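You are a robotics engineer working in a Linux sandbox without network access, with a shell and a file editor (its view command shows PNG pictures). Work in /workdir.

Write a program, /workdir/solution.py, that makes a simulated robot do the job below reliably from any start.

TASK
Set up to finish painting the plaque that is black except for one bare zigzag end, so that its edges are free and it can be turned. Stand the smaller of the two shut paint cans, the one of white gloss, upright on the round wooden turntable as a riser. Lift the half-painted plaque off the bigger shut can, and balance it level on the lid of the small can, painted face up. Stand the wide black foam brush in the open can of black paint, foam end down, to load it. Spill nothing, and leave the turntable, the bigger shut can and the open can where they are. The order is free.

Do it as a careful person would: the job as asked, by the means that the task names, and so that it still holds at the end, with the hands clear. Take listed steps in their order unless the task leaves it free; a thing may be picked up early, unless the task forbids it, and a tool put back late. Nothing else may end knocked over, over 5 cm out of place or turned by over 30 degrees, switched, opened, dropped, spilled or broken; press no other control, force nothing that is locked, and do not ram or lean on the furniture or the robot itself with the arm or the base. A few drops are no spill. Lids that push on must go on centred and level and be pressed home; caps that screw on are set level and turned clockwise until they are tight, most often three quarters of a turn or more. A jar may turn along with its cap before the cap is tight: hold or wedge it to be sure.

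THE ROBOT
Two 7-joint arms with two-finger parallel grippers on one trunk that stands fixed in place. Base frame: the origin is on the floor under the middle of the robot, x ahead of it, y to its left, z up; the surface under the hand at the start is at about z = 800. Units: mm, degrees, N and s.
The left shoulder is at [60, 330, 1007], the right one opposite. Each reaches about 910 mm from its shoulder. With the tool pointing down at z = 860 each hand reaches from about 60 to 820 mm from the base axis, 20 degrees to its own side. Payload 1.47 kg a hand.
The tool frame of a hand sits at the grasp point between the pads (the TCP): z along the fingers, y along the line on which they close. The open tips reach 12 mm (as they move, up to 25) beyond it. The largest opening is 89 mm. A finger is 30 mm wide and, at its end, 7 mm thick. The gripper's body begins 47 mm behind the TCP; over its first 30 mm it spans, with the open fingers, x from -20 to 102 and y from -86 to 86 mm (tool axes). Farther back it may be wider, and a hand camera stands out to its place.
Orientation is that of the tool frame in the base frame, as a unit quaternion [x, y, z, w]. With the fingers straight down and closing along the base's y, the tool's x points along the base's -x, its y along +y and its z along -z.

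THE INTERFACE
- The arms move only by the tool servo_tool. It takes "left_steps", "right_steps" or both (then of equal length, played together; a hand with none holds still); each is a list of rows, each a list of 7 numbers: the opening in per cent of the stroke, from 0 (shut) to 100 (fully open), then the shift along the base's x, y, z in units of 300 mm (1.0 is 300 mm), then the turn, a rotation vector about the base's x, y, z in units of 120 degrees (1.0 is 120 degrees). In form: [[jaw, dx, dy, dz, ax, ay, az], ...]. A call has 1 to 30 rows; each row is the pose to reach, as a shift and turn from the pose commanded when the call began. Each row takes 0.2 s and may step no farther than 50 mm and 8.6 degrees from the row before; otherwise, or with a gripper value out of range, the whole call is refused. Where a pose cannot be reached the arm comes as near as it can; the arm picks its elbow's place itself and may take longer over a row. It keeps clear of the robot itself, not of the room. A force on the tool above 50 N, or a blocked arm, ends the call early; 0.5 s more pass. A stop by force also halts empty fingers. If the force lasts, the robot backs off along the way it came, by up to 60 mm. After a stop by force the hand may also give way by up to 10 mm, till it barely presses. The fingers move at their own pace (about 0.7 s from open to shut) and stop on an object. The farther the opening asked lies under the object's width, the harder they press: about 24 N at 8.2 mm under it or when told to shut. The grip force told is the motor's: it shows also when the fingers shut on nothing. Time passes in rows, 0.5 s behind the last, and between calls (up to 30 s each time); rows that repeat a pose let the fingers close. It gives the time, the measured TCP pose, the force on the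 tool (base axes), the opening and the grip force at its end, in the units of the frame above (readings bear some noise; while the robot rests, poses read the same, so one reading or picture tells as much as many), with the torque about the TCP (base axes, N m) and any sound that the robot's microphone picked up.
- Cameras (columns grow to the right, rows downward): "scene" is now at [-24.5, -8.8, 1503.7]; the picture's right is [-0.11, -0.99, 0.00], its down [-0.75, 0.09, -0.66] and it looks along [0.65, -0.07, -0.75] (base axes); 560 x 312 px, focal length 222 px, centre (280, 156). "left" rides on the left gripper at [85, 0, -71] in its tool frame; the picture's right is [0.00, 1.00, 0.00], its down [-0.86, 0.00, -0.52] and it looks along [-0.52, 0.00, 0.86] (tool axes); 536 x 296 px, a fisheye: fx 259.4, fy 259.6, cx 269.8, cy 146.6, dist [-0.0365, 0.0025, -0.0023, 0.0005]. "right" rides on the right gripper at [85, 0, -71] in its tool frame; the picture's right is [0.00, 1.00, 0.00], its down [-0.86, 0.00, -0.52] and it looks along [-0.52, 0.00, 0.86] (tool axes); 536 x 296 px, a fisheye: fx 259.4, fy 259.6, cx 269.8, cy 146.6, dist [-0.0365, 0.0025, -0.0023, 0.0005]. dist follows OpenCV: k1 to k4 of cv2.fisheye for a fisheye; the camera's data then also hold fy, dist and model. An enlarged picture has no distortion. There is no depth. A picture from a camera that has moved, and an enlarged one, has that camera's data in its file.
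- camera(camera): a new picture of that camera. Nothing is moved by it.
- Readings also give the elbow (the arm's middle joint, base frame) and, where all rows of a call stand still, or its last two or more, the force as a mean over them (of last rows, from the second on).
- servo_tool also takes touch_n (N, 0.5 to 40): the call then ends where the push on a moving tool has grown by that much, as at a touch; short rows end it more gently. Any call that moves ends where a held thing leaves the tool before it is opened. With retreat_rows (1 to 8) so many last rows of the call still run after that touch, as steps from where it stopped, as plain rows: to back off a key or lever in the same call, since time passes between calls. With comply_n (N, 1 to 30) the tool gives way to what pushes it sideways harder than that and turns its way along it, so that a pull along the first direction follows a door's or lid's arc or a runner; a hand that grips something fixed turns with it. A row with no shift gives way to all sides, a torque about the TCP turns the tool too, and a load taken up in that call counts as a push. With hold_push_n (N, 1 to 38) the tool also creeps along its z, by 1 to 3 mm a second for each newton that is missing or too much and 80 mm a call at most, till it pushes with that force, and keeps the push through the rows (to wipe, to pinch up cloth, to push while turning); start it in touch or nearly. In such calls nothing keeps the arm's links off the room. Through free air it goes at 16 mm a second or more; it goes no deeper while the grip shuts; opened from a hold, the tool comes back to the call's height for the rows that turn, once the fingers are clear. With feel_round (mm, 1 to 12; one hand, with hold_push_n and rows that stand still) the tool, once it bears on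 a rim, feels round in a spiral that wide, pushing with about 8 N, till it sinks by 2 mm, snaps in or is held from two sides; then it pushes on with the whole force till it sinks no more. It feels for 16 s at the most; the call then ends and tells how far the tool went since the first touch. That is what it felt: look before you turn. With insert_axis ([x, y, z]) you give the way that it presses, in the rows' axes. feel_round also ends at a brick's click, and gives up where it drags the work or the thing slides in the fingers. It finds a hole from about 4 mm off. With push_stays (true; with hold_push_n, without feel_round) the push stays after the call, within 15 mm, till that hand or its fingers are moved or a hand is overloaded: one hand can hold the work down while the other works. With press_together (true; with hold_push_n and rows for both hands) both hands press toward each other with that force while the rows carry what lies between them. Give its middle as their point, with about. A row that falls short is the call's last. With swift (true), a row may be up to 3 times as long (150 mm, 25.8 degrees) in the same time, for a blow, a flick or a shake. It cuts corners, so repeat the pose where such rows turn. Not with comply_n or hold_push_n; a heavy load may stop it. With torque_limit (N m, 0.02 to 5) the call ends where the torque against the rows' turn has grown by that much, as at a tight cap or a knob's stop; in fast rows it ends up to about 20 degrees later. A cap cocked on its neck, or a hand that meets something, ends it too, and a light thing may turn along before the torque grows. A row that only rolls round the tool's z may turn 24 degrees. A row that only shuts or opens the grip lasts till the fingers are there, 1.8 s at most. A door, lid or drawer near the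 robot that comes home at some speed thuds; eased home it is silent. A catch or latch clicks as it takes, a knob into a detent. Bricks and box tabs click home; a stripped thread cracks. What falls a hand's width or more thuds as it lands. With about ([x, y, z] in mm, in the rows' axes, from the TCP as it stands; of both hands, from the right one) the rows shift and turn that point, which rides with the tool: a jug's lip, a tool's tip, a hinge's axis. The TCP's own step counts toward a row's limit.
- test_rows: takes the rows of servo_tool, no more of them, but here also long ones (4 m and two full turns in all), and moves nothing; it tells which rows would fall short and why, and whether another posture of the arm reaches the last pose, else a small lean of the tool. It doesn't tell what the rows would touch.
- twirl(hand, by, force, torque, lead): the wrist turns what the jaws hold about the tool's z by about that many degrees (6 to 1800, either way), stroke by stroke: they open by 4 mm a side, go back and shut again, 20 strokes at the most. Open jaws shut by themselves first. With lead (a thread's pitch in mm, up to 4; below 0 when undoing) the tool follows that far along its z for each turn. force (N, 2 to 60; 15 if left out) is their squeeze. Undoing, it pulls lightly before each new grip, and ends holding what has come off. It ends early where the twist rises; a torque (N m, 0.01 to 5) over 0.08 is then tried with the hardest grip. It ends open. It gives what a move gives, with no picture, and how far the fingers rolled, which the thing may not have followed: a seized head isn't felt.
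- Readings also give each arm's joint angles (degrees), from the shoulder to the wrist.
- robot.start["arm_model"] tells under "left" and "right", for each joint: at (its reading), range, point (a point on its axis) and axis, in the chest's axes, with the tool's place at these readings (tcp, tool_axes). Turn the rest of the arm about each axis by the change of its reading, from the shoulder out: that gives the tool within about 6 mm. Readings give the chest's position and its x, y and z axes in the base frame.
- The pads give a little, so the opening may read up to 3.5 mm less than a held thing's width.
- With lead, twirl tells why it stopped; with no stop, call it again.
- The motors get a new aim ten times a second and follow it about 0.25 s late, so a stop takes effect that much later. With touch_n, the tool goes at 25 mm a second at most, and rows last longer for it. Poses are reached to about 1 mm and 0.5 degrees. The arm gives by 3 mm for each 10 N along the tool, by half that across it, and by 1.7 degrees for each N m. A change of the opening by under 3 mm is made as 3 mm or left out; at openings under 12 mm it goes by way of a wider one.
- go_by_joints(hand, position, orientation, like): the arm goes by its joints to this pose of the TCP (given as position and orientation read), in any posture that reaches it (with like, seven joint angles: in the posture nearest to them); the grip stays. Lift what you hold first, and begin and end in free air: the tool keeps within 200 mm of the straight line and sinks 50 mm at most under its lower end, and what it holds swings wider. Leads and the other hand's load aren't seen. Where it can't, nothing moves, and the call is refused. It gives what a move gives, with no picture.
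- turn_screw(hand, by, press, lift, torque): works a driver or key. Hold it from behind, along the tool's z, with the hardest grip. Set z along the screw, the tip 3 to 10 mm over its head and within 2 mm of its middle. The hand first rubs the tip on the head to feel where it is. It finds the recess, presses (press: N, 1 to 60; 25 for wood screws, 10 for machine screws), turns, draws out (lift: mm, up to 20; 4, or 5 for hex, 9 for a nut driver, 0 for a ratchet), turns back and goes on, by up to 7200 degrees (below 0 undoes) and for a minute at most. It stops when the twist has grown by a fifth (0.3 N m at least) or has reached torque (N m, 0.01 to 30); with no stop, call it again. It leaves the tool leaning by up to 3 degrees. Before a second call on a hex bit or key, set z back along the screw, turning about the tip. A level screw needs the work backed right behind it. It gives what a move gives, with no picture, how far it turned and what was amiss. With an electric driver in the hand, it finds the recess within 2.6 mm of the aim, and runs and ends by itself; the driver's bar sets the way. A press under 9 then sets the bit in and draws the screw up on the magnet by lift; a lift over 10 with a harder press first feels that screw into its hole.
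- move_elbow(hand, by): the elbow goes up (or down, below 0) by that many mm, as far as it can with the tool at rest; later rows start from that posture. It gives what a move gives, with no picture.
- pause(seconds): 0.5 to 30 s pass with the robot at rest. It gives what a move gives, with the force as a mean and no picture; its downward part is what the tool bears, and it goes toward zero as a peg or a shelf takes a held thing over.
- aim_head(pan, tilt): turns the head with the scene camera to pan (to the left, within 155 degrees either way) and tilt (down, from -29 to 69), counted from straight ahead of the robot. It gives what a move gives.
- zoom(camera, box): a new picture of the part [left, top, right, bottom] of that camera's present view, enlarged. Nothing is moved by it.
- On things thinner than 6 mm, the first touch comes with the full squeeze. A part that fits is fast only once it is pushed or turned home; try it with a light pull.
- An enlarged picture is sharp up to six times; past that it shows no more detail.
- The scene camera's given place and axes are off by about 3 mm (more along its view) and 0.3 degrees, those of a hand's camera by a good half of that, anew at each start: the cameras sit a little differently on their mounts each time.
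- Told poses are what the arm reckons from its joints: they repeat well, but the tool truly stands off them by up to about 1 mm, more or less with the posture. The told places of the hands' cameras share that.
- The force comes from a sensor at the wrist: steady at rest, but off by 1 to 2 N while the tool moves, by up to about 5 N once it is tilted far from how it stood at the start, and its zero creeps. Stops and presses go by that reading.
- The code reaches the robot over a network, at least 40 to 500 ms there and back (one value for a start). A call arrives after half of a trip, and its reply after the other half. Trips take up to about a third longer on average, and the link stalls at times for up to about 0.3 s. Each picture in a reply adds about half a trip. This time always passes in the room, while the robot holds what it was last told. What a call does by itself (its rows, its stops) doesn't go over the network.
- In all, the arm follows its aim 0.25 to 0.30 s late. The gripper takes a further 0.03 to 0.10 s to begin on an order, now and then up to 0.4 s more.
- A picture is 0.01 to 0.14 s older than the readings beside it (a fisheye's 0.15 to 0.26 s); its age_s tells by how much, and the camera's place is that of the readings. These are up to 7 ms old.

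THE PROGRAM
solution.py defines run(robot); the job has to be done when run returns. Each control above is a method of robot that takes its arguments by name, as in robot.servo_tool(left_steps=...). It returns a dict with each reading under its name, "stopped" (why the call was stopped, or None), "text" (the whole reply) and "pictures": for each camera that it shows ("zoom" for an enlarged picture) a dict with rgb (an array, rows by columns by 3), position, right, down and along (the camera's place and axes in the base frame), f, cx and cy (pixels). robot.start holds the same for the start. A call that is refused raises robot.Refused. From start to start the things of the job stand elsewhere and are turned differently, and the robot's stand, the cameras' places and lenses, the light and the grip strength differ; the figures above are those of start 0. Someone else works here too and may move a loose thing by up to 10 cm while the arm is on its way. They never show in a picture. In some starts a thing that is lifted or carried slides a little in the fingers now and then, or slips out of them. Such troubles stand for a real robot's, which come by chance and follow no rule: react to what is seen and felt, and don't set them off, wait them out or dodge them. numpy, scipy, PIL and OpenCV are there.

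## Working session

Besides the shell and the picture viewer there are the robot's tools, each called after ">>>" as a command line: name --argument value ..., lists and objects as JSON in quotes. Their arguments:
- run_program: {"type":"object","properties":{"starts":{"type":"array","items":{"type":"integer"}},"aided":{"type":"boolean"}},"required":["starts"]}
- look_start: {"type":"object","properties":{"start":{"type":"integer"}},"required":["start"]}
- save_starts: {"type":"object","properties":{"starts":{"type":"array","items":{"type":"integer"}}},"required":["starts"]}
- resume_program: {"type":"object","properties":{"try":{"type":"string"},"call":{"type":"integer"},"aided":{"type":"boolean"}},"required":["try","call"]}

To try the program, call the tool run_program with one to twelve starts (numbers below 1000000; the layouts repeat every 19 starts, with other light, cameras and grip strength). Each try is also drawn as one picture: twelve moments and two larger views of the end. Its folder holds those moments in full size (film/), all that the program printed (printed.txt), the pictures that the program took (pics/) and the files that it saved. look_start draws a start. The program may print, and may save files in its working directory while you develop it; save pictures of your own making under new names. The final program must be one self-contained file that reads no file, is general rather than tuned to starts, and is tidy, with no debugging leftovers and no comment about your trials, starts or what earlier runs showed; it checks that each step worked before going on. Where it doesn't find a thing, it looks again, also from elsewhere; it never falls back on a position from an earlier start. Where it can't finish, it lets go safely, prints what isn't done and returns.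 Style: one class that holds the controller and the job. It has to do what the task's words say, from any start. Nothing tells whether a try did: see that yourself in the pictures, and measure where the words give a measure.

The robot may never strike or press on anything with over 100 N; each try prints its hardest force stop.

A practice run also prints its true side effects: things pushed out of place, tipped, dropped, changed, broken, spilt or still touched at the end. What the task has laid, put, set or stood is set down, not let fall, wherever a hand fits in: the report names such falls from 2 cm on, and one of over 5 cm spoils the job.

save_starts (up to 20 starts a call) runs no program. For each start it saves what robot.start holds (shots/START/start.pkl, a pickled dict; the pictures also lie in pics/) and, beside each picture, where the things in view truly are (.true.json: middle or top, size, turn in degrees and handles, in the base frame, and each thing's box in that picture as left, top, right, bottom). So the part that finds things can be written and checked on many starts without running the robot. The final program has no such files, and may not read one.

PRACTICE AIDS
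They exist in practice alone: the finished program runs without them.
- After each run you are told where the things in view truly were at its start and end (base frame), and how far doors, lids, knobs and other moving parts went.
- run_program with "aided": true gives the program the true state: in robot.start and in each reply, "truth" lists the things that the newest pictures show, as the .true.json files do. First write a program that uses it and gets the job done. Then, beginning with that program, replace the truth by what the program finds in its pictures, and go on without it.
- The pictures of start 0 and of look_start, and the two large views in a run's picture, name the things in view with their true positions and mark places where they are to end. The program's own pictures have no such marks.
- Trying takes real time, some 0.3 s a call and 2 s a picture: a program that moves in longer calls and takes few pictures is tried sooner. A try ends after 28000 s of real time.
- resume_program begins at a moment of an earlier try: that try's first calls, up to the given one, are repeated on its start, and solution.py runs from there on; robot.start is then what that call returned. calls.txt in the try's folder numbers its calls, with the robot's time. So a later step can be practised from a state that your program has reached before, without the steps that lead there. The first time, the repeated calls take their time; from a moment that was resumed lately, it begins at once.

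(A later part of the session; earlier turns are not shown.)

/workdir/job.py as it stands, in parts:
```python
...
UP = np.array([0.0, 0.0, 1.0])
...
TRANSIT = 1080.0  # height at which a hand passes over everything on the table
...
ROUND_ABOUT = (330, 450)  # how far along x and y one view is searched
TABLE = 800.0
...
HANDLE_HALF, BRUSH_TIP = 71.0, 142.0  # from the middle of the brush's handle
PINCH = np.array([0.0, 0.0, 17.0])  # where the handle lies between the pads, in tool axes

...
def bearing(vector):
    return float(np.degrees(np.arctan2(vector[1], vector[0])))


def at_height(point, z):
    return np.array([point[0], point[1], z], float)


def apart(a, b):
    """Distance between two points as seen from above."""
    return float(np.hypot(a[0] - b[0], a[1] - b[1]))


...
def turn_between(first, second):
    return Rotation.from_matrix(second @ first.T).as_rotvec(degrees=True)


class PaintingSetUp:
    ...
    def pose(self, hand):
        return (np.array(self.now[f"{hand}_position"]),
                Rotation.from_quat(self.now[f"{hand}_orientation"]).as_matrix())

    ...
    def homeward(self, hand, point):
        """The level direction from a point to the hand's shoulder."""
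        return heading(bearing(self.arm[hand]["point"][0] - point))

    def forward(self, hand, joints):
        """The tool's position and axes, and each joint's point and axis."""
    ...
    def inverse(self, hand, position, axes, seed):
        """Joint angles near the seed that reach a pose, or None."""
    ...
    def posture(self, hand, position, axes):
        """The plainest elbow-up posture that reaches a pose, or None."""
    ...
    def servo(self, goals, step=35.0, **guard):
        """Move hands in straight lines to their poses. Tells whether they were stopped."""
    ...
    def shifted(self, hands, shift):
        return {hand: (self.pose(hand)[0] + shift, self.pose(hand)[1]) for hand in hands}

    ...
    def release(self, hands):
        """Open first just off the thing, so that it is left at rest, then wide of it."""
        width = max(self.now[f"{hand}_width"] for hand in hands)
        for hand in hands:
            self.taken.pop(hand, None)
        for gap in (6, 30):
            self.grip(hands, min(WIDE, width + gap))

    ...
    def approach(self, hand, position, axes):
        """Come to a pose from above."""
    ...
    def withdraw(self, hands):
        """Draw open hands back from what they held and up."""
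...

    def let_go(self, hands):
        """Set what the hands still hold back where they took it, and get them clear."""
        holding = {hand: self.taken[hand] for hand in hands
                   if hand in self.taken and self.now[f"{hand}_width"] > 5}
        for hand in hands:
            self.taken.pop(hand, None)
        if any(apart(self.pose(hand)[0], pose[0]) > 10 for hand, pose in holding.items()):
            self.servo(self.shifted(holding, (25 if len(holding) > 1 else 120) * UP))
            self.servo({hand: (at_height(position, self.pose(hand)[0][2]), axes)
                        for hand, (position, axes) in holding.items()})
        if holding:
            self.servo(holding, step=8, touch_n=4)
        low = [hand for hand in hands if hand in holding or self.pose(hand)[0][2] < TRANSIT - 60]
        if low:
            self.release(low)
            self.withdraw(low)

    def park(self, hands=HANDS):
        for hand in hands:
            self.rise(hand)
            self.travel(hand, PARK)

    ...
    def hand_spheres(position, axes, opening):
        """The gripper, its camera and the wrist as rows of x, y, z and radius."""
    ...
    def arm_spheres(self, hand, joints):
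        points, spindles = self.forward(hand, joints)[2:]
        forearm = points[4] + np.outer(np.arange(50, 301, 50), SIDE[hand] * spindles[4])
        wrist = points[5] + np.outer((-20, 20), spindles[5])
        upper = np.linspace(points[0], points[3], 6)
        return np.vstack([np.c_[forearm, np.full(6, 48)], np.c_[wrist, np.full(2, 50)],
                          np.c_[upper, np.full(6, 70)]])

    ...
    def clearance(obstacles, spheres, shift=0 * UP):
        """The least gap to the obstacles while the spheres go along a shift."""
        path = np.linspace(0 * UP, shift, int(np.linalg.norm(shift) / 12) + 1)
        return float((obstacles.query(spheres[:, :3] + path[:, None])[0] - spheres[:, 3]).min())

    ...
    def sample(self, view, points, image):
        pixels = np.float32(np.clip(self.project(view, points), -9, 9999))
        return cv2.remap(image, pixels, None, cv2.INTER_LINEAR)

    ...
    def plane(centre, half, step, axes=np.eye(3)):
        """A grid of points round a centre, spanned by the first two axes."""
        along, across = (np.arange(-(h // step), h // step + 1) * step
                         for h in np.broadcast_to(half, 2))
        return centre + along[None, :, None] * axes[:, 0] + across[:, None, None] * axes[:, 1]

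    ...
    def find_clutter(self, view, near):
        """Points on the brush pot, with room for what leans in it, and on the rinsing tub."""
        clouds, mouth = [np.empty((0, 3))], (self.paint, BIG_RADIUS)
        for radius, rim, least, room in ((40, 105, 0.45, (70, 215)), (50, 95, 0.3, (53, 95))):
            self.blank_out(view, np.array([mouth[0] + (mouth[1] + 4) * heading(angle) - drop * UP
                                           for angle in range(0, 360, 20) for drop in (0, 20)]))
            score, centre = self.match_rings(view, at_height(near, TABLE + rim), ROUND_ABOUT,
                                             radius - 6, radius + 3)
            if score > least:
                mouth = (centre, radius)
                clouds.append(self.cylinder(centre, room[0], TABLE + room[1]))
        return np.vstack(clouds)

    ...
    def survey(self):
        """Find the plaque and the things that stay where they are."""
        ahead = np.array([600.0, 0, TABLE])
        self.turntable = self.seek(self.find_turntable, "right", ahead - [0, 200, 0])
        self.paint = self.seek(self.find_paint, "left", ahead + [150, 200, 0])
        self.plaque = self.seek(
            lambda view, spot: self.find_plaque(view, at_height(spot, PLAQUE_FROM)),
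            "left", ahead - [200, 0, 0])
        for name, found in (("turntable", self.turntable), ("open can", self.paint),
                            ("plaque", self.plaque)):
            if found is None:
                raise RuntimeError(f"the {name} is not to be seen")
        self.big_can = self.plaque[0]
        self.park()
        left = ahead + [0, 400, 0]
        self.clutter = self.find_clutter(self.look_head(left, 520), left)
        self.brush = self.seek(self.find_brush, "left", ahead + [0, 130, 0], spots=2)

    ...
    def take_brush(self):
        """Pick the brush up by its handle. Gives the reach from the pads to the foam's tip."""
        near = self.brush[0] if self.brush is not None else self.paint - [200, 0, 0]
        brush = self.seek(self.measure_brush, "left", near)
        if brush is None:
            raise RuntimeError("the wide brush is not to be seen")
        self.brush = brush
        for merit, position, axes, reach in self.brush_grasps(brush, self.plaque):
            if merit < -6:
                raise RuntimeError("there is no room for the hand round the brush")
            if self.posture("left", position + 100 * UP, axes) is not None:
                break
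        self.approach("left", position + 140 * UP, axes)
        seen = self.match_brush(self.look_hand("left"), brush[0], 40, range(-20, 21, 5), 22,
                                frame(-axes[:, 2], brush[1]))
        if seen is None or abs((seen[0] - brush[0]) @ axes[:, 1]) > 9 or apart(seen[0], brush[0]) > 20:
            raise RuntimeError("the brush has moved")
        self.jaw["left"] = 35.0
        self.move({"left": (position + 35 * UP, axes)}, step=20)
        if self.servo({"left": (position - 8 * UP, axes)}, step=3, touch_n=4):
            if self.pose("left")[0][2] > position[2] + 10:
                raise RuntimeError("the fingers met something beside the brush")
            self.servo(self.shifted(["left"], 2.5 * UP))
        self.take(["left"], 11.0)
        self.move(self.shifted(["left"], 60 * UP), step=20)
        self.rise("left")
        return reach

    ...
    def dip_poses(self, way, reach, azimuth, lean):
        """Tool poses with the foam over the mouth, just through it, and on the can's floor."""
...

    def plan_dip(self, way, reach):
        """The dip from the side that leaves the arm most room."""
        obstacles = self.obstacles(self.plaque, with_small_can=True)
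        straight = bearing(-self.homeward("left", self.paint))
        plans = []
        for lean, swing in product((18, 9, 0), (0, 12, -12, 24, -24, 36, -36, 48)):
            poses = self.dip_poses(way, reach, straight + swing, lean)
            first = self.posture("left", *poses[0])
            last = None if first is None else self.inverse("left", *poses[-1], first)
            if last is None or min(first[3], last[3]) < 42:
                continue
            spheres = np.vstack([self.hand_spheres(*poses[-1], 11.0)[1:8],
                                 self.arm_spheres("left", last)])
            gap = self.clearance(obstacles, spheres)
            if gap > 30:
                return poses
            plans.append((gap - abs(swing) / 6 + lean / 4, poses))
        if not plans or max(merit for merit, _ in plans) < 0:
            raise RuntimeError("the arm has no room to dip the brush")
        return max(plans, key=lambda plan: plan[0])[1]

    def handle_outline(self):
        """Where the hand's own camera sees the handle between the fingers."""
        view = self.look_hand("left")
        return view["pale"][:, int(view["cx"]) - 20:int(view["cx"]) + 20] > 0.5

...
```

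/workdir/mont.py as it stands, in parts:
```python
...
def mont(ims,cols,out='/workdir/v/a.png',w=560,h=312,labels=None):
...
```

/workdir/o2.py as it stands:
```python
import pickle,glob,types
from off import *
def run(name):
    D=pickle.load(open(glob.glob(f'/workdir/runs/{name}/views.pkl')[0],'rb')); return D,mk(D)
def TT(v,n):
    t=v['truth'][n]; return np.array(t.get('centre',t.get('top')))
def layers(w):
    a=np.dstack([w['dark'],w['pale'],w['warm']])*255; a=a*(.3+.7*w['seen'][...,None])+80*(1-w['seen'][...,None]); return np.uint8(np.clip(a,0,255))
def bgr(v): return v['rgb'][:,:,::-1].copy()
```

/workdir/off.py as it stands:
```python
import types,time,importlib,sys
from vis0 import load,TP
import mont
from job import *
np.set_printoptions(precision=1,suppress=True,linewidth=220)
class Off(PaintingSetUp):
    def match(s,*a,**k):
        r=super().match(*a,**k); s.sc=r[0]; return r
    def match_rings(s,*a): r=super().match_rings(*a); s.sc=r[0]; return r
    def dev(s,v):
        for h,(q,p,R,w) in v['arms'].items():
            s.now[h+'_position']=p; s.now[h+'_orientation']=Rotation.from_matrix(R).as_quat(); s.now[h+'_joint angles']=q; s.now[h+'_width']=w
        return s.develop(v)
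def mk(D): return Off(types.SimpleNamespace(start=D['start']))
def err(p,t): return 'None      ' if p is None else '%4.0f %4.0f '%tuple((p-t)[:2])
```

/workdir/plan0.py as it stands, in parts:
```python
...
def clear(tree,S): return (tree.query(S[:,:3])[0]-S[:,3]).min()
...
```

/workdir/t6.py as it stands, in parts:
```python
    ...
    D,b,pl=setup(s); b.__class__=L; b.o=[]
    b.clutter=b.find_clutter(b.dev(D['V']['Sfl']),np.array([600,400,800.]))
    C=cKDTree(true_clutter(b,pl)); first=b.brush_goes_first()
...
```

```bash
cd /workdir && cat > ed.py <<'E'
class Ed:
    def __init__(s,f='job.py'): s.f=f; s.s=open(f).read()
    def rep(s,a,b):
        assert s.s.count(a)==1,(s.s.count(a),a)
        s.s=s.s.replace(a,b)
    def span(s,a,b,new):
        i=s.s.index(a); j=s.s.index(b,i+1); s.s=s.s[:i]+new+s.s[j:]
    def save(s): open(s.f,'w').write(s.s)
E
grep -h "stopped servo_tool" runs/012_start3/log.txt | cut -c1-160 | head -12; python3 - <<'E'
from ed import Ed
e=Ed()
e.rep("at_height(near, TABLE + rim), ROUND_ABOUT,\n                                             radius - 6","at_height(near, TABLE + rim), 250,\n                                             radius - 6")
e.rep("left = ahead + [0, 400, 0]","left = ahead + [0, 450, 0]")
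e.rep("PINCH = np.array([0.0, 0.0, 17.0])","PINCH = np.array([0.0, 0.0, 20.0])")
e.rep("(position - 8 * UP, axes)}, step=3","(position - 10 * UP, axes)}, step=3")
e.rep("> position[2] + 10:","> position[2] + 7:")
e.span("    def plan_dip(","    def handle_outline(",'''    def plan_dip(self, way, reach):
        """The plainest dip that leaves the arm room, else the one that leaves it most."""
        obstacles = self.obstacles(self.plaque, with_small_can=True)
        straight = bearing(-self.homeward("left", self.paint))
        choices = product((18, 9, 0), (0, 12, -12, 24, -24, 36, -36, 48))
        best = (0, None)
        for lean, swing in sorted(choices, key=lambda choice: abs(choice[1]) - 3 * choice[0]):
            poses = self.dip_poses(way, reach, straight + swing, lean)
            first = self.posture("left", *poses[0])
            last = None if first is None else self.inverse("left", *poses[-1], first)
            if last is None or min(first[3], last[3]) < 42:
                continue
            gap = self.clearance(obstacles, np.vstack([
                self.hand_spheres(*poses[-1], 11.0)[1:9], self.arm_spheres("left", last)]))
            if gap > 12:
                return poses
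            if gap > best[0]:
                best = (gap, poses)
        if best[1] is None:
            raise RuntimeError("the arm has no room to dip the brush")
        return best[1]

''')
e.span("    def let_go(","    def park(",'''    def let_go(self, hands):
        """Set what the hands still hold back where they took it, and get them clear."""
        holding = {hand: self.taken[hand] for hand in hands
                   if hand in self.taken and self.now[f"{hand}_width"] > 5}
        for hand in hands:
            self.taken.pop(hand, None)
        for hand, (position, axes) in holding.items():
            if np.linalg.norm(turn_between(self.pose(hand)[1], axes)) > 20:
                self.approach(hand, position + 60 * UP, axes)
        if any(apart(self.pose(hand)[0], pose[0]) > 10 for hand, pose in holding.items()):
            self.servo(self.shifted(holding, (25 if len(holding) > 1 else 120) * UP))
            self.servo({hand: (at_height(position, self.pose(hand)[0][2]), axes)
                        for hand, (position, axes) in holding.items()})
        if holding:
            self.servo(holding, step=8, touch_n=5)
        low = [hand for hand in hands if hand in holding or self.pose(hand)[0][2] < TRANSIT - 60]
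        if low:
            self.release(low)
            self.withdraw(low)

''')
e.save()
E
sed -i "s/np.array(\[600,400,800.\])/np.array([600,450,800.])/" t6.py; python3 t6.py | cut -d']' -f2- 
```

```text
[38 t=60.1] stopped servo_tool stopped in row 13 (left hand): the force on the tool changed by as muc [677. 201. 827.] [ 285. -653. 1135.]
[90 t=139.6] stopped servo_tool stopped in row 15 (left hand): the force on the tool changed by as muc [670.  99. 825.] [ 285. -652. 1135.]
[141 t=224.7] stopped servo_tool stopped in row 14 (left hand): the force on the tool changed by as muc [666.  82. 825.] [ 285. -652. 1134.]
[192 t=307.2] stopped servo_tool stopped in row 15 (left hand): the force on the tool changed by as muc [676.  78. 825.] [ 285. -652. 1135.]
[246 t=393.0] stopped servo_tool stopped in row 11 (right hand): the force on the tool changed by as mu [ 286.  652. 1134.] [ 586. -240.  903.]
[274 t=436.3] stopped servo_tool stopped in row 8 (right hand): the force on the tool changed by as muc [590. -67. 942.] [ 589. -392.  942.]
[310 t=492.2] stopped servo_tool stopped in row 14 (left hand): the force on the tool changed by as muc [673.  70. 825.] [ 286. -652. 1135.]
[358 t=572.5] stopped servo_tool stopped in row 15 (left hand): the force on the tool changed by as muc [667.  58. 825.] [ 285. -652. 1134.]
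[407 t=655.3] stopped servo_tool stopped in row 14 (left hand): the force on the tool changed by as muc [666.  57. 825.] [ 285. -653. 1135.]
[455 t=734.8] stopped servo_tool stopped in row 14 (left hand): the force on the tool changed by as muc [663.  62. 825.] [ 285. -652. 1135.]
 first merit 20 reach 162 pitch 0 gap 187 | az 6/6 tool 18 gap 22 known 22 [ -6.  50.   0.  84.  -0. -27.   0.]
 first merit 17 reach 182 pitch 0 gap 20 | az 2/2 tool 18 gap 41 known 41 [ -2.  49.   0.  83.  -0. -24.   0.]
 first merit 20 reach 162 pitch 0 gap 296 | az -13/-13 tool 18 gap 175 known 43 [ 13.  43.  -0.  98.   0. -33.  -0.]
 first merit 20 reach 162 pitch 0 gap 152 | az 2/2 tool 18 gap 31 known 31 [ -2.  51.  -0.  84.   0. -27.  -0.]
 first merit 19 reach 152 pitch 0 gap 68 | az 6/6 tool 18 gap 52 known 34 [ -6.  34.  -0. 118.   0. -43.  -0.]
 first merit 20 reach 162 pitch 0 gap 206 | az -11/-11 tool 18 gap 114 known 43 [ 11.  47.   0.  90.   0. -29.   0.]
 first merit 18 reach 142 pitch 0 gap 306 | az 1/1 tool 18 gap 42 known 25 [ -1.  33.   0. 121.  -0. -46.   0.]

 first merit 20 reach 162 pitch 0 gap 84 | az -12/-12 tool 18 gap 84 known 43 [ 12.  51.  -0.  83.   0. -26.  -0.]
 first merit 20 reach 162 pitch -0 gap 319 | az -6/-6 tool 18 gap 62 known 43 [  6.  25.  -0. 131.  -0. -48.   0.]
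 last  merit 15 reach 142 pitch -12 gap 271 | az 8/-4 tool -12 gap 56 known 23 [ 12.  74.  -2.  68.  21. -65. -12.]

 first merit 20 reach 162 pitch 0 gap 111 | az -17/-17 tool 18 gap 162 known 43 [ 17.  45.   0.  95.  -0. -32.   0.]
 first merit 20 reach 162 pitch 0 gap 261 | az -7/-7 tool 18 gap 91 known 43 [ 7. 72. -0. 45.  0. -8. -0.]
 last  merit 20 reach 162 pitch 0 gap 173 | az -16/-16 tool 18 gap 109 known 43 [ 16.  43.  -0.  99.   0. -34.  -0.]
 first merit 20 reach 162 pitch 0 gap 97 | az -22/-22 tool 18 gap 217 known 43 [ 22.  49.   0.  88.  -0. -28.   0.]
 last  merit 20 reach 162 pitch 0 gap 226 | az -14/-14 tool 18 gap 98 known 43 [ 14.  51.  -0.  84.   0. -27.   0.]
 first merit 20 reach 162 pitch 0 gap 210 | az -10/-10 tool 18 gap 128 known 43 [ 10.  58.  -0.  71.   0. -20.   0.]
 last  merit 17 reach 162 pitch -12 gap 25 | az 28/4 tool -3 gap 28 known 20 [ 13.  52.  -4. 102.  41. -70. -15.]

 first merit 20 reach 162 pitch 0 gap 69 | az -7/-7 tool 18 gap 126 known 43 [  7.  40.   0. 104.  -0. -36.   0.]
 first merit 20 reach 162 pitch 0 gap 236 | az -17/-17 tool 18 gap 136 known 43 [ 17.  58.   0.  71.  -0. -21.   0.]
```

>>> run_program --starts '[8,11,14,9,17]' --aided true

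```text
start 8: the program ran to its end; ended at 318 s after 208 calls; force stops 0; side effects: none; picture: runs/013_start8/film.png
truly, at the start (base frame, mm): white enamel can middle [282.0, -308.0, 836.0], turned -162.0 degrees; turntable top [584.0, -289.0, 857.0], turned -90.0 degrees; half-painted plaque middle [330.0, -30.0, 921.0], turned -90.0 degrees; white enamel can lid middle [282.0, -308.0, 872.0], turned -162.0 degrees; wide foam brush middle [588.0, -86.0, 822.0], turned -41.0 degrees; black enamel can middle [665.0, 271.0, 854.0], turned -97.0 degrees; varnish can middle [330.0, -30.0, 854.0], turned -90.0 degrees; wide foam brush head middle [650.0, -140.0, 839.0]; turntable tray middle [584.0, -289.0, 851.0], turned to 0.0 degrees (shut 0.0, open 360.0); middle table drawer middle [410.0, -150.0, 701.0], slid to 0.0 (shut 0.0, open 320.0)
truly, at the end (base frame, mm): white enamel can middle [590.0, -288.0, 893.0], turned -161.0 degrees; turntable top [584.0, -289.0, 857.0], turned -91.0 degrees; half-painted plaque middle [591.0, -284.0, 942.0], turned -90.0 degrees; wide foam brush middle [694.0, 246.0, 907.0], turned 139.0 degrees; black enamel can middle [665.0, 271.0, 854.0], turned -97.0 degrees; lid middle [550.0, 680.0, 1035.0], turned -50.0 degrees; spirits bottle middle [550.0, 680.0, 921.0], turned -50.0 degrees; paint can key middle [350.0, 498.0, 803.0], turned -90.0 degrees; stir stick middle [260.0, 500.0, 802.0], turned -90.0 degrees; narrow foam brush middle [525.0, 479.0, 919.0], turned 90.0 degrees; brush pot middle [525.0, 515.0, 852.0], turned -90.0 degrees; bare plaque middle [535.0, -770.0, 809.0], turned -88.0 degrees; sanding block middle [300.0, -950.0, 815.0], turned -90.0 degrees
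truly, parts that move: turntable tray turns from 0 (shut) to 360 (open) degrees: 0 at the start, -2.6 to 0 on the way, -0.8 at the end; middle table drawer slides from 0 (shut) to 320 (open) mm: 0 at the start, 0 to 0 on the way, 0 at the end; left table drawer slides from 0 (shut) to 320 (open) mm: 0 at the start, 0 to 0 on the way, 0 at the end; right table drawer slides from 0 (shut) to 320 (open) mm: 0 at the start, 0 to 0 on the way, 0 at the end
[59] servo_tool slid brush [-42.   1.  37.] [-20.  -0.  68.] 75
load_brush: the brush is not to be seen in the hand
[67] go_by_joints moved brush [576.0, 55.0, 1098.0] [ 756.   82. 1114.] -42.0 76
[68] go_by_joints moved brush [756.0, 82.0, 1114.0] [ 769.   52. 1079.] -36.0 37
[69] go_by_joints moved brush [769.0, 52.0, 1079.0] [ 580.  -81. 1019.] -41.0 69
[70] servo_tool moved brush [580.0, -81.0, 1019.0] [582. -83. 857.] -41.0 35
[71] servo_tool moved brush [582.0, -83.0, 857.0] [585. -85. 811.] -41.0 5
[132] servo_tool moved brush [697.0, 266.0, 916.0] [694. 246. 907.] 139.0 60

start 11: the program ran to its end; ended at 214 s after 151 calls; force stops 0; side effects: none; picture: runs/013_start11/film.png
truly, at the start (base frame, mm): white enamel can middle [309.0, -586.0, 836.0], turned -109.0 degrees; turntable top [584.0, -289.0, 857.0], turned -90.0 degrees; half-painted plaque middle [330.0, -30.0, 921.0], turned -90.0 degrees; white enamel can lid middle [309.0, -586.0, 872.0], turned -109.0 degrees; wide foam brush middle [545.0, -51.0, 808.0], turned -122.0 degrees; black enamel can middle [917.0, 225.0, 854.0], turned -50.0 degrees; varnish can middle [330.0, -30.0, 854.0], turned -90.0 degrees; turntable tray middle [584.0, -289.0, 851.0], turned to -0.0 degrees (shut 0.0, open 360.0); wide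 foam brush head middle [501.0, -122.0, 811.0]
truly, at the end (base frame, mm): white enamel can middle [587.0, -289.0, 893.0], turned -113.0 degrees; turntable top [584.0, -289.0, 857.0], turned -90.0 degrees; half-painted plaque middle [588.0, -289.0, 942.0], turned -90.0 degrees; wide foam brush middle [952.0, 216.0, 905.0], turned 168.0 degrees; black enamel can middle [917.0, 225.0, 854.0], turned -50.0 degrees; lid middle [550.0, 680.0, 1035.0], turned -50.0 degrees; spirits bottle middle [550.0, 680.0, 921.0], turned -50.0 degrees; paint can key middle [350.0, 498.0, 803.0], turned -90.0 degrees; stir stick middle [260.0, 500.0, 802.0], turned -90.0 degrees; narrow foam brush middle [525.0, 479.0, 919.0], turned 90.0 degrees; brush pot middle [525.0, 515.0, 852.0], turned -90.0 degrees; bare plaque middle [535.0, -770.0, 809.0], turned -88.0 degrees; sanding block middle [300.0, -950.0, 815.0], turned -90.0 degrees
truly, parts that move: turntable tray turns from 0 (shut) to 360 (open) degrees: -0 at the start, -0 to 0.6 on the way, 0.3 at the end; left table drawer slides from 0 (shut) to 320 (open) mm: 0 at the start, 0 to 0 on the way, 0 at the end; middle table drawer slides from 0 (shut) to 320 (open) mm: 0 at the start, 0 to 0 on the way, 0 at the end; right table drawer slides from 0 (shut) to 320 (open) mm: 0 at the start, 0 to 0 on the way, 0 at the end; desk fan vanes turns from 0 (shut) to 180 (open) degrees: 0 at the start, 0 to 0 on the way, 0 at the end; desk fan speed dial turns from 0 (shut) to 120 (open) degrees: 0 at the start, 0 to 0 on the way, 0 at the end

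start 14: the program ran to its end; ended at 321 s after 179 calls; force stops 0; side effects: none; picture: runs/013_start14/film.png
truly, at the start (base frame, mm): white enamel can middle [261.0, -455.0, 836.0], turned -11.0 degrees; turntable top [584.0, -289.0, 857.0], turned -90.0 degrees; half-painted plaque middle [330.0, -30.0, 921.0], turned -90.0 degrees; white enamel can lid middle [261.0, -455.0, 872.0], turned -11.0 degrees; wide foam brush middle [488.0, 83.0, 808.0], turned 145.0 degrees; black enamel can middle [823.0, 146.0, 854.0], turned -4.0 degrees; varnish can middle [330.0, -30.0, 854.0], turned -90.0 degrees; wide foam brush head middle [420.0, 131.0, 811.0]; sanding block middle [300.0, -950.0, 815.0], turned -90.0 degrees
truly, at the end (base frame, mm): white enamel can middle [585.0, -291.0, 893.0], turned -12.0 degrees; turntable top [584.0, -289.0, 857.0], turned -90.0 degrees; half-painted plaque middle [584.0, -287.0, 942.0], turned -90.0 degrees; wide foam brush middle [859.0, 139.0, 905.0], turned 167.0 degrees; black enamel can middle [823.0, 146.0, 854.0], turned -4.0 degrees; lid middle [550.0, 680.0, 1035.0], turned -50.0 degrees; spirits bottle middle [550.0, 680.0, 921.0], turned -50.0 degrees; paint can key middle [350.0, 498.0, 803.0], turned -90.0 degrees; stir stick middle [260.0, 500.0, 802.0], turned -90.0 degrees; narrow foam brush middle [525.0, 479.0, 919.0], turned 90.0 degrees; brush pot middle [525.0, 515.0, 852.0], turned -90.0 degrees; bare plaque middle [535.0, -770.0, 809.0], turned -88.0 degrees; sanding block middle [300.0, -950.0, 815.0], turned -90.0 degrees
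truly, parts that move: left table drawer slides from 0 (shut) to 320 (open) mm: 0 at the start, 0 to 0 on the way, 0 at the end; turntable tray turns from 0 (shut) to 360 (open) degrees: -0 at the start, -0.5 to -0 on the way, -0.5 at the end; middle table drawer slides from 0 (shut) to 320 (open) mm: 0 at the start, 0 to 0 on the way, 0 at the end
[44] stopped servo_tool stopped in row 4 (right hand): the held thing left the tool; the comma [ 286.  652. 1134.] [ 261. -455.  937.]
stand_can: it slipped out of the fingers
[160] servo_tool slid brush [-42.  -1.  18.] [-44.  -0.  14.] 84

start 9: the program ran to its end; ended at 315 s after 191 calls; force stops 0; side effects: none; picture: runs/013_start9/film.png
truly, at the start (base frame, mm): white enamel can middle [310.0, -218.0, 836.0], turned -87.0 degrees; turntable top [584.0, -289.0, 857.0], turned -90.0 degrees; half-painted plaque middle [330.0, -30.0, 921.0], turned -90.0 degrees; white enamel can lid middle [310.0, -218.0, 872.0], turned -87.0 degrees; wide foam brush middle [508.0, 26.0, 808.0], turned 31.0 degrees; black enamel can middle [860.0, 275.0, 854.0], turned -54.0 degrees; varnish can middle [330.0, -30.0, 854.0], turned -90.0 degrees; turntable tray middle [584.0, -289.0, 851.0], turned to -0.0 degrees (shut 0.0, open 360.0); wide foam brush head middle [579.0, 69.0, 811.0]
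truly, at the end (base frame, mm): white enamel can middle [587.0, -288.0, 893.0], turned -87.0 degrees; turntable top [584.0, -289.0, 857.0], turned -90.0 degrees; half-painted plaque middle [586.0, -283.0, 942.0], turned -90.0 degrees; wide foam brush middle [895.0, 283.0, 905.0], turned -167.0 degrees; black enamel can middle [860.0, 275.0, 854.0], turned -54.0 degrees; lid middle [550.0, 680.0, 1035.0], turned -50.0 degrees; spirits bottle middle [550.0, 680.0, 921.0], turned -50.0 degrees; paint can key middle [350.0, 498.0, 803.0], turned -90.0 degrees; stir stick middle [260.0, 500.0, 802.0], turned -90.0 degrees; narrow foam brush middle [525.0, 479.0, 919.0], turned 90.0 degrees; brush pot middle [525.0, 515.0, 852.0], turned -90.0 degrees; bare plaque middle [535.0, -770.0, 809.0], turned -88.0 degrees; sanding block middle [300.0, -950.0, 815.0], turned -90.0 degrees
truly, parts that move: turntable tray turns from 0 (shut) to 360 (open) degrees: -0 at the start, -0 to 0.1 on the way, -0 at the end; left table drawer slides from 0 (shut) to 320 (open) mm: 0 at the start, 0 to 0 on the way, 0 at the end; right table drawer slides from 0 (shut) to 320 (open) mm: 0 at the start, 0 to 0 on the way, 0 at the end; middle table drawer slides from 0 (shut) to 320 (open) mm: 0 at the start, 0 to 0 on the way, 0 at the end; desk fan vanes turns from 0 (shut) to 180 (open) degrees: 0 at the start, 0 to 0 on the way, 0 at the end; desk fan speed dial turns from 0 (shut) to 120 (open) degrees: 0 at the start, 0 to 0 on the way, 0 at the end
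[171] servo_tool the left forearm leant on something, up to 9 N
[172] servo_tool the left forearm leant on something, up to 35 N
[172] stopped servo_tool stopped in row 3 (left hand): the arm was blocked (forearm on somethin [840. 274. 974.] [ 286. -652. 1135.]
[176] servo_tool moved brush [860.0, 277.0, 950.0] [895. 283. 905.] -167.0 53
[178] servo_tool the left forearm leant on something, up to 27 N
[178] stopped servo_tool stopped in row 3 (left hand): the arm was blocked (forearm on somethin [821. 271. 975.] [ 286. -652. 1135.]
[179] servo_tool the left forearm leant on something, up to 5 N

start 17: the program ran to its end; ended at 231 s after 147 calls; force stops 0; side effects: none; picture: runs/013_start17/film.png
truly, at the start (base frame, mm): white enamel can middle [492.0, -451.0, 836.0], turned -115.0 degrees; turntable top [584.0, -289.0, 857.0], turned -90.0 degrees; half-painted plaque middle [330.0, -30.0, 921.0], turned -90.0 degrees; white enamel can lid middle [492.0, -451.0, 872.0], turned -115.0 degrees; wide foam brush middle [485.0, 220.0, 808.0], turned -126.0 degrees; black enamel can middle [739.0, 374.0, 854.0], turned -175.0 degrees; varnish can middle [330.0, -30.0, 854.0], turned -90.0 degrees; wide foam brush head middle [435.0, 153.0, 811.0]; turntable tray middle [584.0, -289.0, 851.0], turned to -0.0 degrees (shut 0.0, open 360.0)
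truly, at the end (base frame, mm): white enamel can middle [587.0, -291.0, 893.0], turned -114.0 degrees; turntable top [584.0, -289.0, 857.0], turned -90.0 degrees; half-painted plaque middle [586.0, -288.0, 942.0], turned -90.0 degrees; wide foam brush middle [767.0, 397.0, 905.0], turned -140.0 degrees; black enamel can middle [739.0, 374.0, 854.0], turned -175.0 degrees; lid middle [550.0, 680.0, 1035.0], turned -50.0 degrees; spirits bottle middle [550.0, 680.0, 921.0], turned -50.0 degrees; paint can key middle [350.0, 498.0, 803.0], turned -90.0 degrees; stir stick middle [260.0, 500.0, 802.0], turned -90.0 degrees; narrow foam brush middle [525.0, 479.0, 919.0], turned 90.0 degrees; brush pot middle [525.0, 515.0, 852.0], turned -90.0 degrees; bare plaque middle [535.0, -770.0, 809.0], turned -88.0 degrees; sanding block middle [300.0, -950.0, 815.0], turned -90.0 degrees
truly, parts that move: turntable tray turns from 0 (shut) to 360 (open) degrees: -0 at the start, -0.4 to -0 on the way, -0.4 at the end; right table drawer slides from 0 (shut) to 320 (open) mm: 0 at the start, 0 to 0 on the way, 0 at the end; middle table drawer slides from 0 (shut) to 320 (open) mm: 0 at the start, 0 to 0 on the way, 0 at the end; left table drawer slides from 0 (shut) to 320 (open) mm: 0 at the start, 0 to 0 on the way, 0 at the end; desk fan vanes turns from 0 (shut) to 180 (open) degrees: 0 at the start, 0 to 0 on the way, 0 at the end
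[128] servo_tool the left forearm leant on something, up to 41 N
[128] stopped servo_tool stopped in row 6 (left hand): the arm was blocked (forearm on somethin [723. 361. 984.] [ 286. -652. 1134.]
[132] servo_tool moved brush [740.0, 376.0, 948.0] [770. 400. 914.] -139.0 67
[134] servo_tool the left forearm leant on something, up to 20 N
[134] stopped servo_tool stopped in row 2 (left hand): the arm was blocked; the commanded pose  [719. 360. 985.] [ 286. -652. 1134.]
```

```bash
cd /workdir && tail -22 runs/013_start9/log.txt | cut -c1-220; tail -18 runs/013_start17/log.txt | cut -c1-220; python3 - <<'E'
from o2 import *
ims=[]
for s in (9,17):
    D,b=run(f'013_start{s}')
    for v in D['V']:
        if 'load_brush' in v['by'][-3:] and v['n']>(150 if s==9 else 115) and 'dist' not in v: 
            print(s,v['n'],v['by'][-2:],v['arms']['left'][0],b.forward('left',v['arms']['left'][0])[2][[3,5]]); ims.append(bgr(v))
mont.mont(ims,3)
E
ls runs/013_start9/film
```

```text
[126 t=210.7] == load_brush
[128 t=213.3] paint [-4. -3.] 0.73
[132 t=219.7] rings black enamel can [-2.  1.] 0.67
[136 t=225.9] brush along 11 across 0 z 0 yaw -0.5 slope 0.0 0.66
[140 t=234.2] brush along -2 across 2 z 0 yaw 0.5 slope 0.0 0.92
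[143 t=239.4] brush along -8 across 1 z -0 yaw 0.5 slope 0.0 0.46
[143 t=239.4] measured along -8 across 1 z -0 yaw 0.5 slope 0.0
[143 t=239.4] grasp merit 15 reach 142 z [-18. -11. -98.]
[147 t=247.9] brush along -2 across 1 z -6 yaw 0.5 slope -12.0 0.81
[149 t=254.7] stopped servo_tool stopped in row 15 (left hand): the force on the tool changed by as muc [487.  13. 827.] [ 286. -652. 1135.]
[157 t=265.2] refused go_by_joints it found no way there; nothing moved
[162 t=274.1] brush along -3 across -1 z -1 yaw -0.2 slope -66.4 0.6
[162 t=274.1] in hand pitch -12.5 reach 142 centre est [-21.   0.  15.] true [-29.   1.  15.]
[163 t=274.1] dip 8 0.22 [ 12.  55.  -1.  79.  22. -59. -15.]
[171 t=288.8] servo_tool the left forearm leant on something, up to 9 N
[172 t=290.1] servo_tool the left forearm leant on something, up to 35 N
[172 t=290.1] stopped servo_tool stopped in row 3 (left hand): the arm was blocked (forearm on somethin [840. 274. 974.] [ 286. -652. 1135.]
[176 t=293.7] servo_tool moved brush [860.0, 277.0, 950.0] [895. 283. 905.] -167.0 53
[178 t=296.6] servo_tool the left forearm leant on something, up to 27 N
[178 t=296.6] stopped servo_tool stopped in row 3 (left hand): the arm was blocked (forearm on somethin [821. 271. 975.] [ 286. -652. 1135.]
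[179 t=297.6] servo_tool the left forearm leant on something, up to 5 N
[189 t=312.1] plaque (array([-5., -2., -1.]), 91.0) 0.36
[94 t=148.4] brush along -1 across 2 z 0 yaw 0.5 slope 0.0 0.69
[98 t=156.1] brush along 0 across -1 z 0 yaw 0.5 slope 0.0 0.9
[101 t=160.4] brush along 0 across -1 z 0 yaw 0.0 slope 0.0 0.91
[101 t=160.4] measured along 0 across -1 z 0 yaw 0.0 slope 0.0
[101 t=160.4] grasp merit 17 reach 162 z [ 12.  17. -98.]
[104 t=165.9] brush along -2 across 1 z -4 yaw 0.0 slope -12.0 0.82
[106 t=172.5] stopped servo_tool stopped in row 15 (left hand): the force on the tool changed by as muc [506. 250. 827.] [ 286. -652. 1134.]
[113 t=181.3] refused go_by_joints it found no way there; nothing moved
[118 t=189.3] brush along -3 across -0 z 3 yaw -0.3 slope -65.5 0.63
[118 t=189.3] in hand pitch -13.5 reach 162 centre est [-40.   0.  10.] true [-41.   0.  13.]
[119 t=189.3] dip 40 0.23 [ 18.  46.  -3.  91.  56. -77. -34.]
[128 t=206.9] servo_tool the left forearm leant on something, up to 41 N
[128 t=206.9] stopped servo_tool stopped in row 6 (left hand): the arm was blocked (forearm on somethin [723. 361. 984.] [ 286. -652. 1134.]
[132 t=210.4] servo_tool moved brush [740.0, 376.0, 948.0] [770. 400. 914.] -139.0 67
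[133 t=212.2] servo_tool moved brush [770.0, 400.0, 914.0] [767. 397. 905.] -140.0 53
[134 t=213.3] servo_tool the left forearm leant on something, up to 20 N
[134 t=213.3] stopped servo_tool stopped in row 2 (left hand): the arm was blocked; the commanded pose  [719. 360. 985.] [ 286. -652. 1134.]
[145 t=228.0] plaque (array([ 3., -4., -1.]), 90.0) 0.36
9 170 ['load_brush', 'look_head'] [ 12.9  55.1  -3.2  79.6  22.5 -59.1 -13.7] [[ 324.1  272.5 1131.7]
 [ 618.3  223.6  946.3]]
9 175 ['load_brush', 'look_head'] [ 12.4  69.1  -3.5  71.9  21.5 -65.  -10.5] [[ 346.2  270.3 1062.7]
 [ 619.4  229.1  845.8]]
17 126 ['load_brush', 'look_head'] [ 18.1  46.6  -3.3  90.9  56.4 -77.3 -34. ] [[ 297.7  255.5 1170.4]
 [ 577.7  184.8  970.6]]
17 131 ['load_brush', 'look_head'] [ 17.6  60.2  -3.7  87.6  55.2 -82.3 -24.3] [[ 328.3  248.4 1107.3]
 [ 571.1  194.4  859.4]]
00_0s.png
01_18s.png
02_41s.png
03_59s.png
04_77s.png
05_103s.png
06_123s.png
07_153s.png
08_186s.png
09_220s.png
10_272s.png
11_315s.png
```

View /workdir/v/a.png

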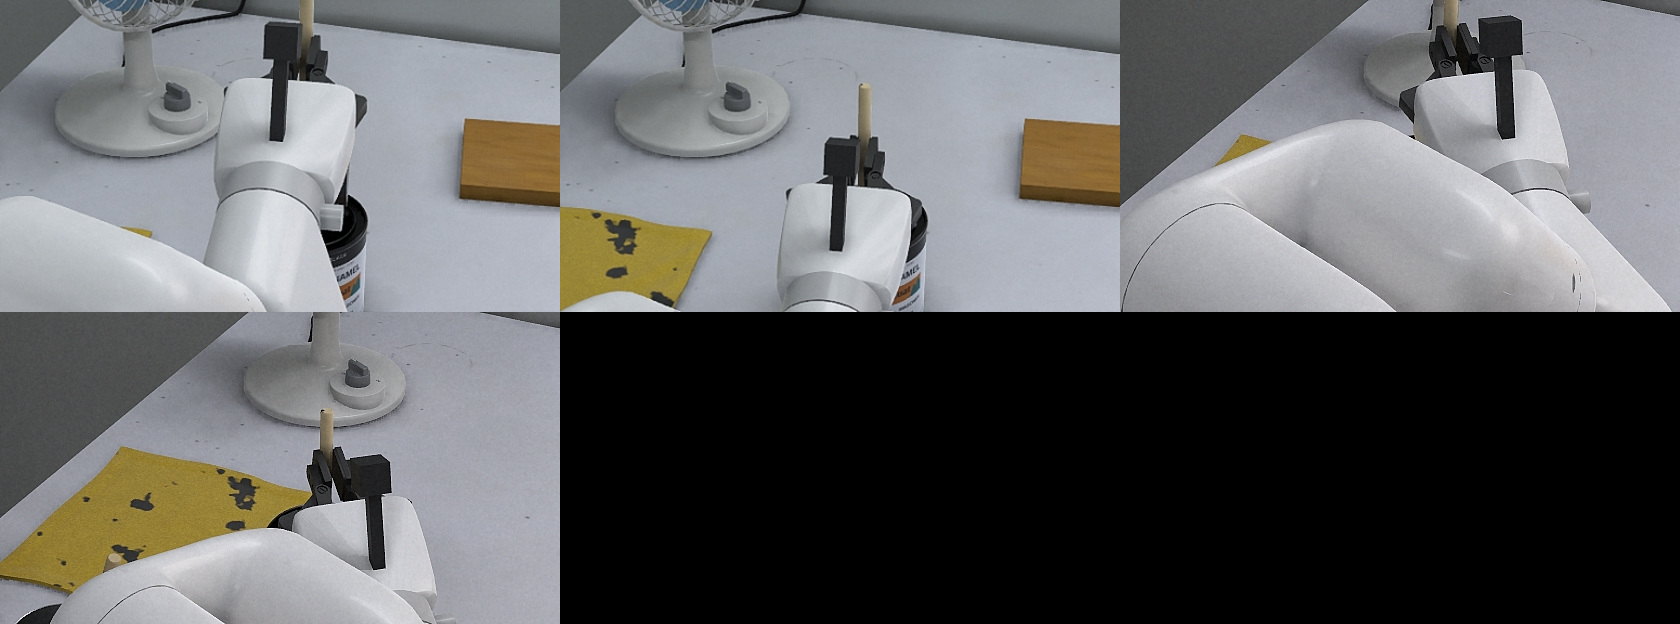

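```bash
cd /workdir && python3 - <<'E'
from o2 import *
ims=[]
for s in (8,14):
    D,b=run(f'013_start{s}')
    v=[v for v in D['V'] if 'brush_in_hand' in v['by']][0]; w=b.dev(v); p,R=b.pose('left')
    ims.append(bgr(v))
    g=b.plane(p+R@[-40,0,-80],(230,150),.7,np.column_stack([R[:,2],-R[:,0],R[:,1]])); im=b.sample(w,g,bgr(v))
    for x,y,z,r in b.hand_spheres(np.zeros(3),np.eye(3),11.)[:9]: cv2.circle(im,(int((z+80+230)/.7),int((-x-40+150)/.7)),int(r/.7),(0,0,255),1)
    ims.append(im)
mont.mont(ims,2,w=700,h=430,out='v/b.png')
ims=[]
for s in (8,11,14,17):
    D,b=run(f'013_start{s}')
    ims+=[bgr(v) for v in D['V'] if 'handle_outline' in v['by']]
mont.mont(ims,3,w=466,h=257)
cv2.imwrite('v/a.png',np.vstack([cv2.imread('v/b.png')[:,:1398],cv2.imread('v/a.png')]))
E
```

```text
(no output)
```

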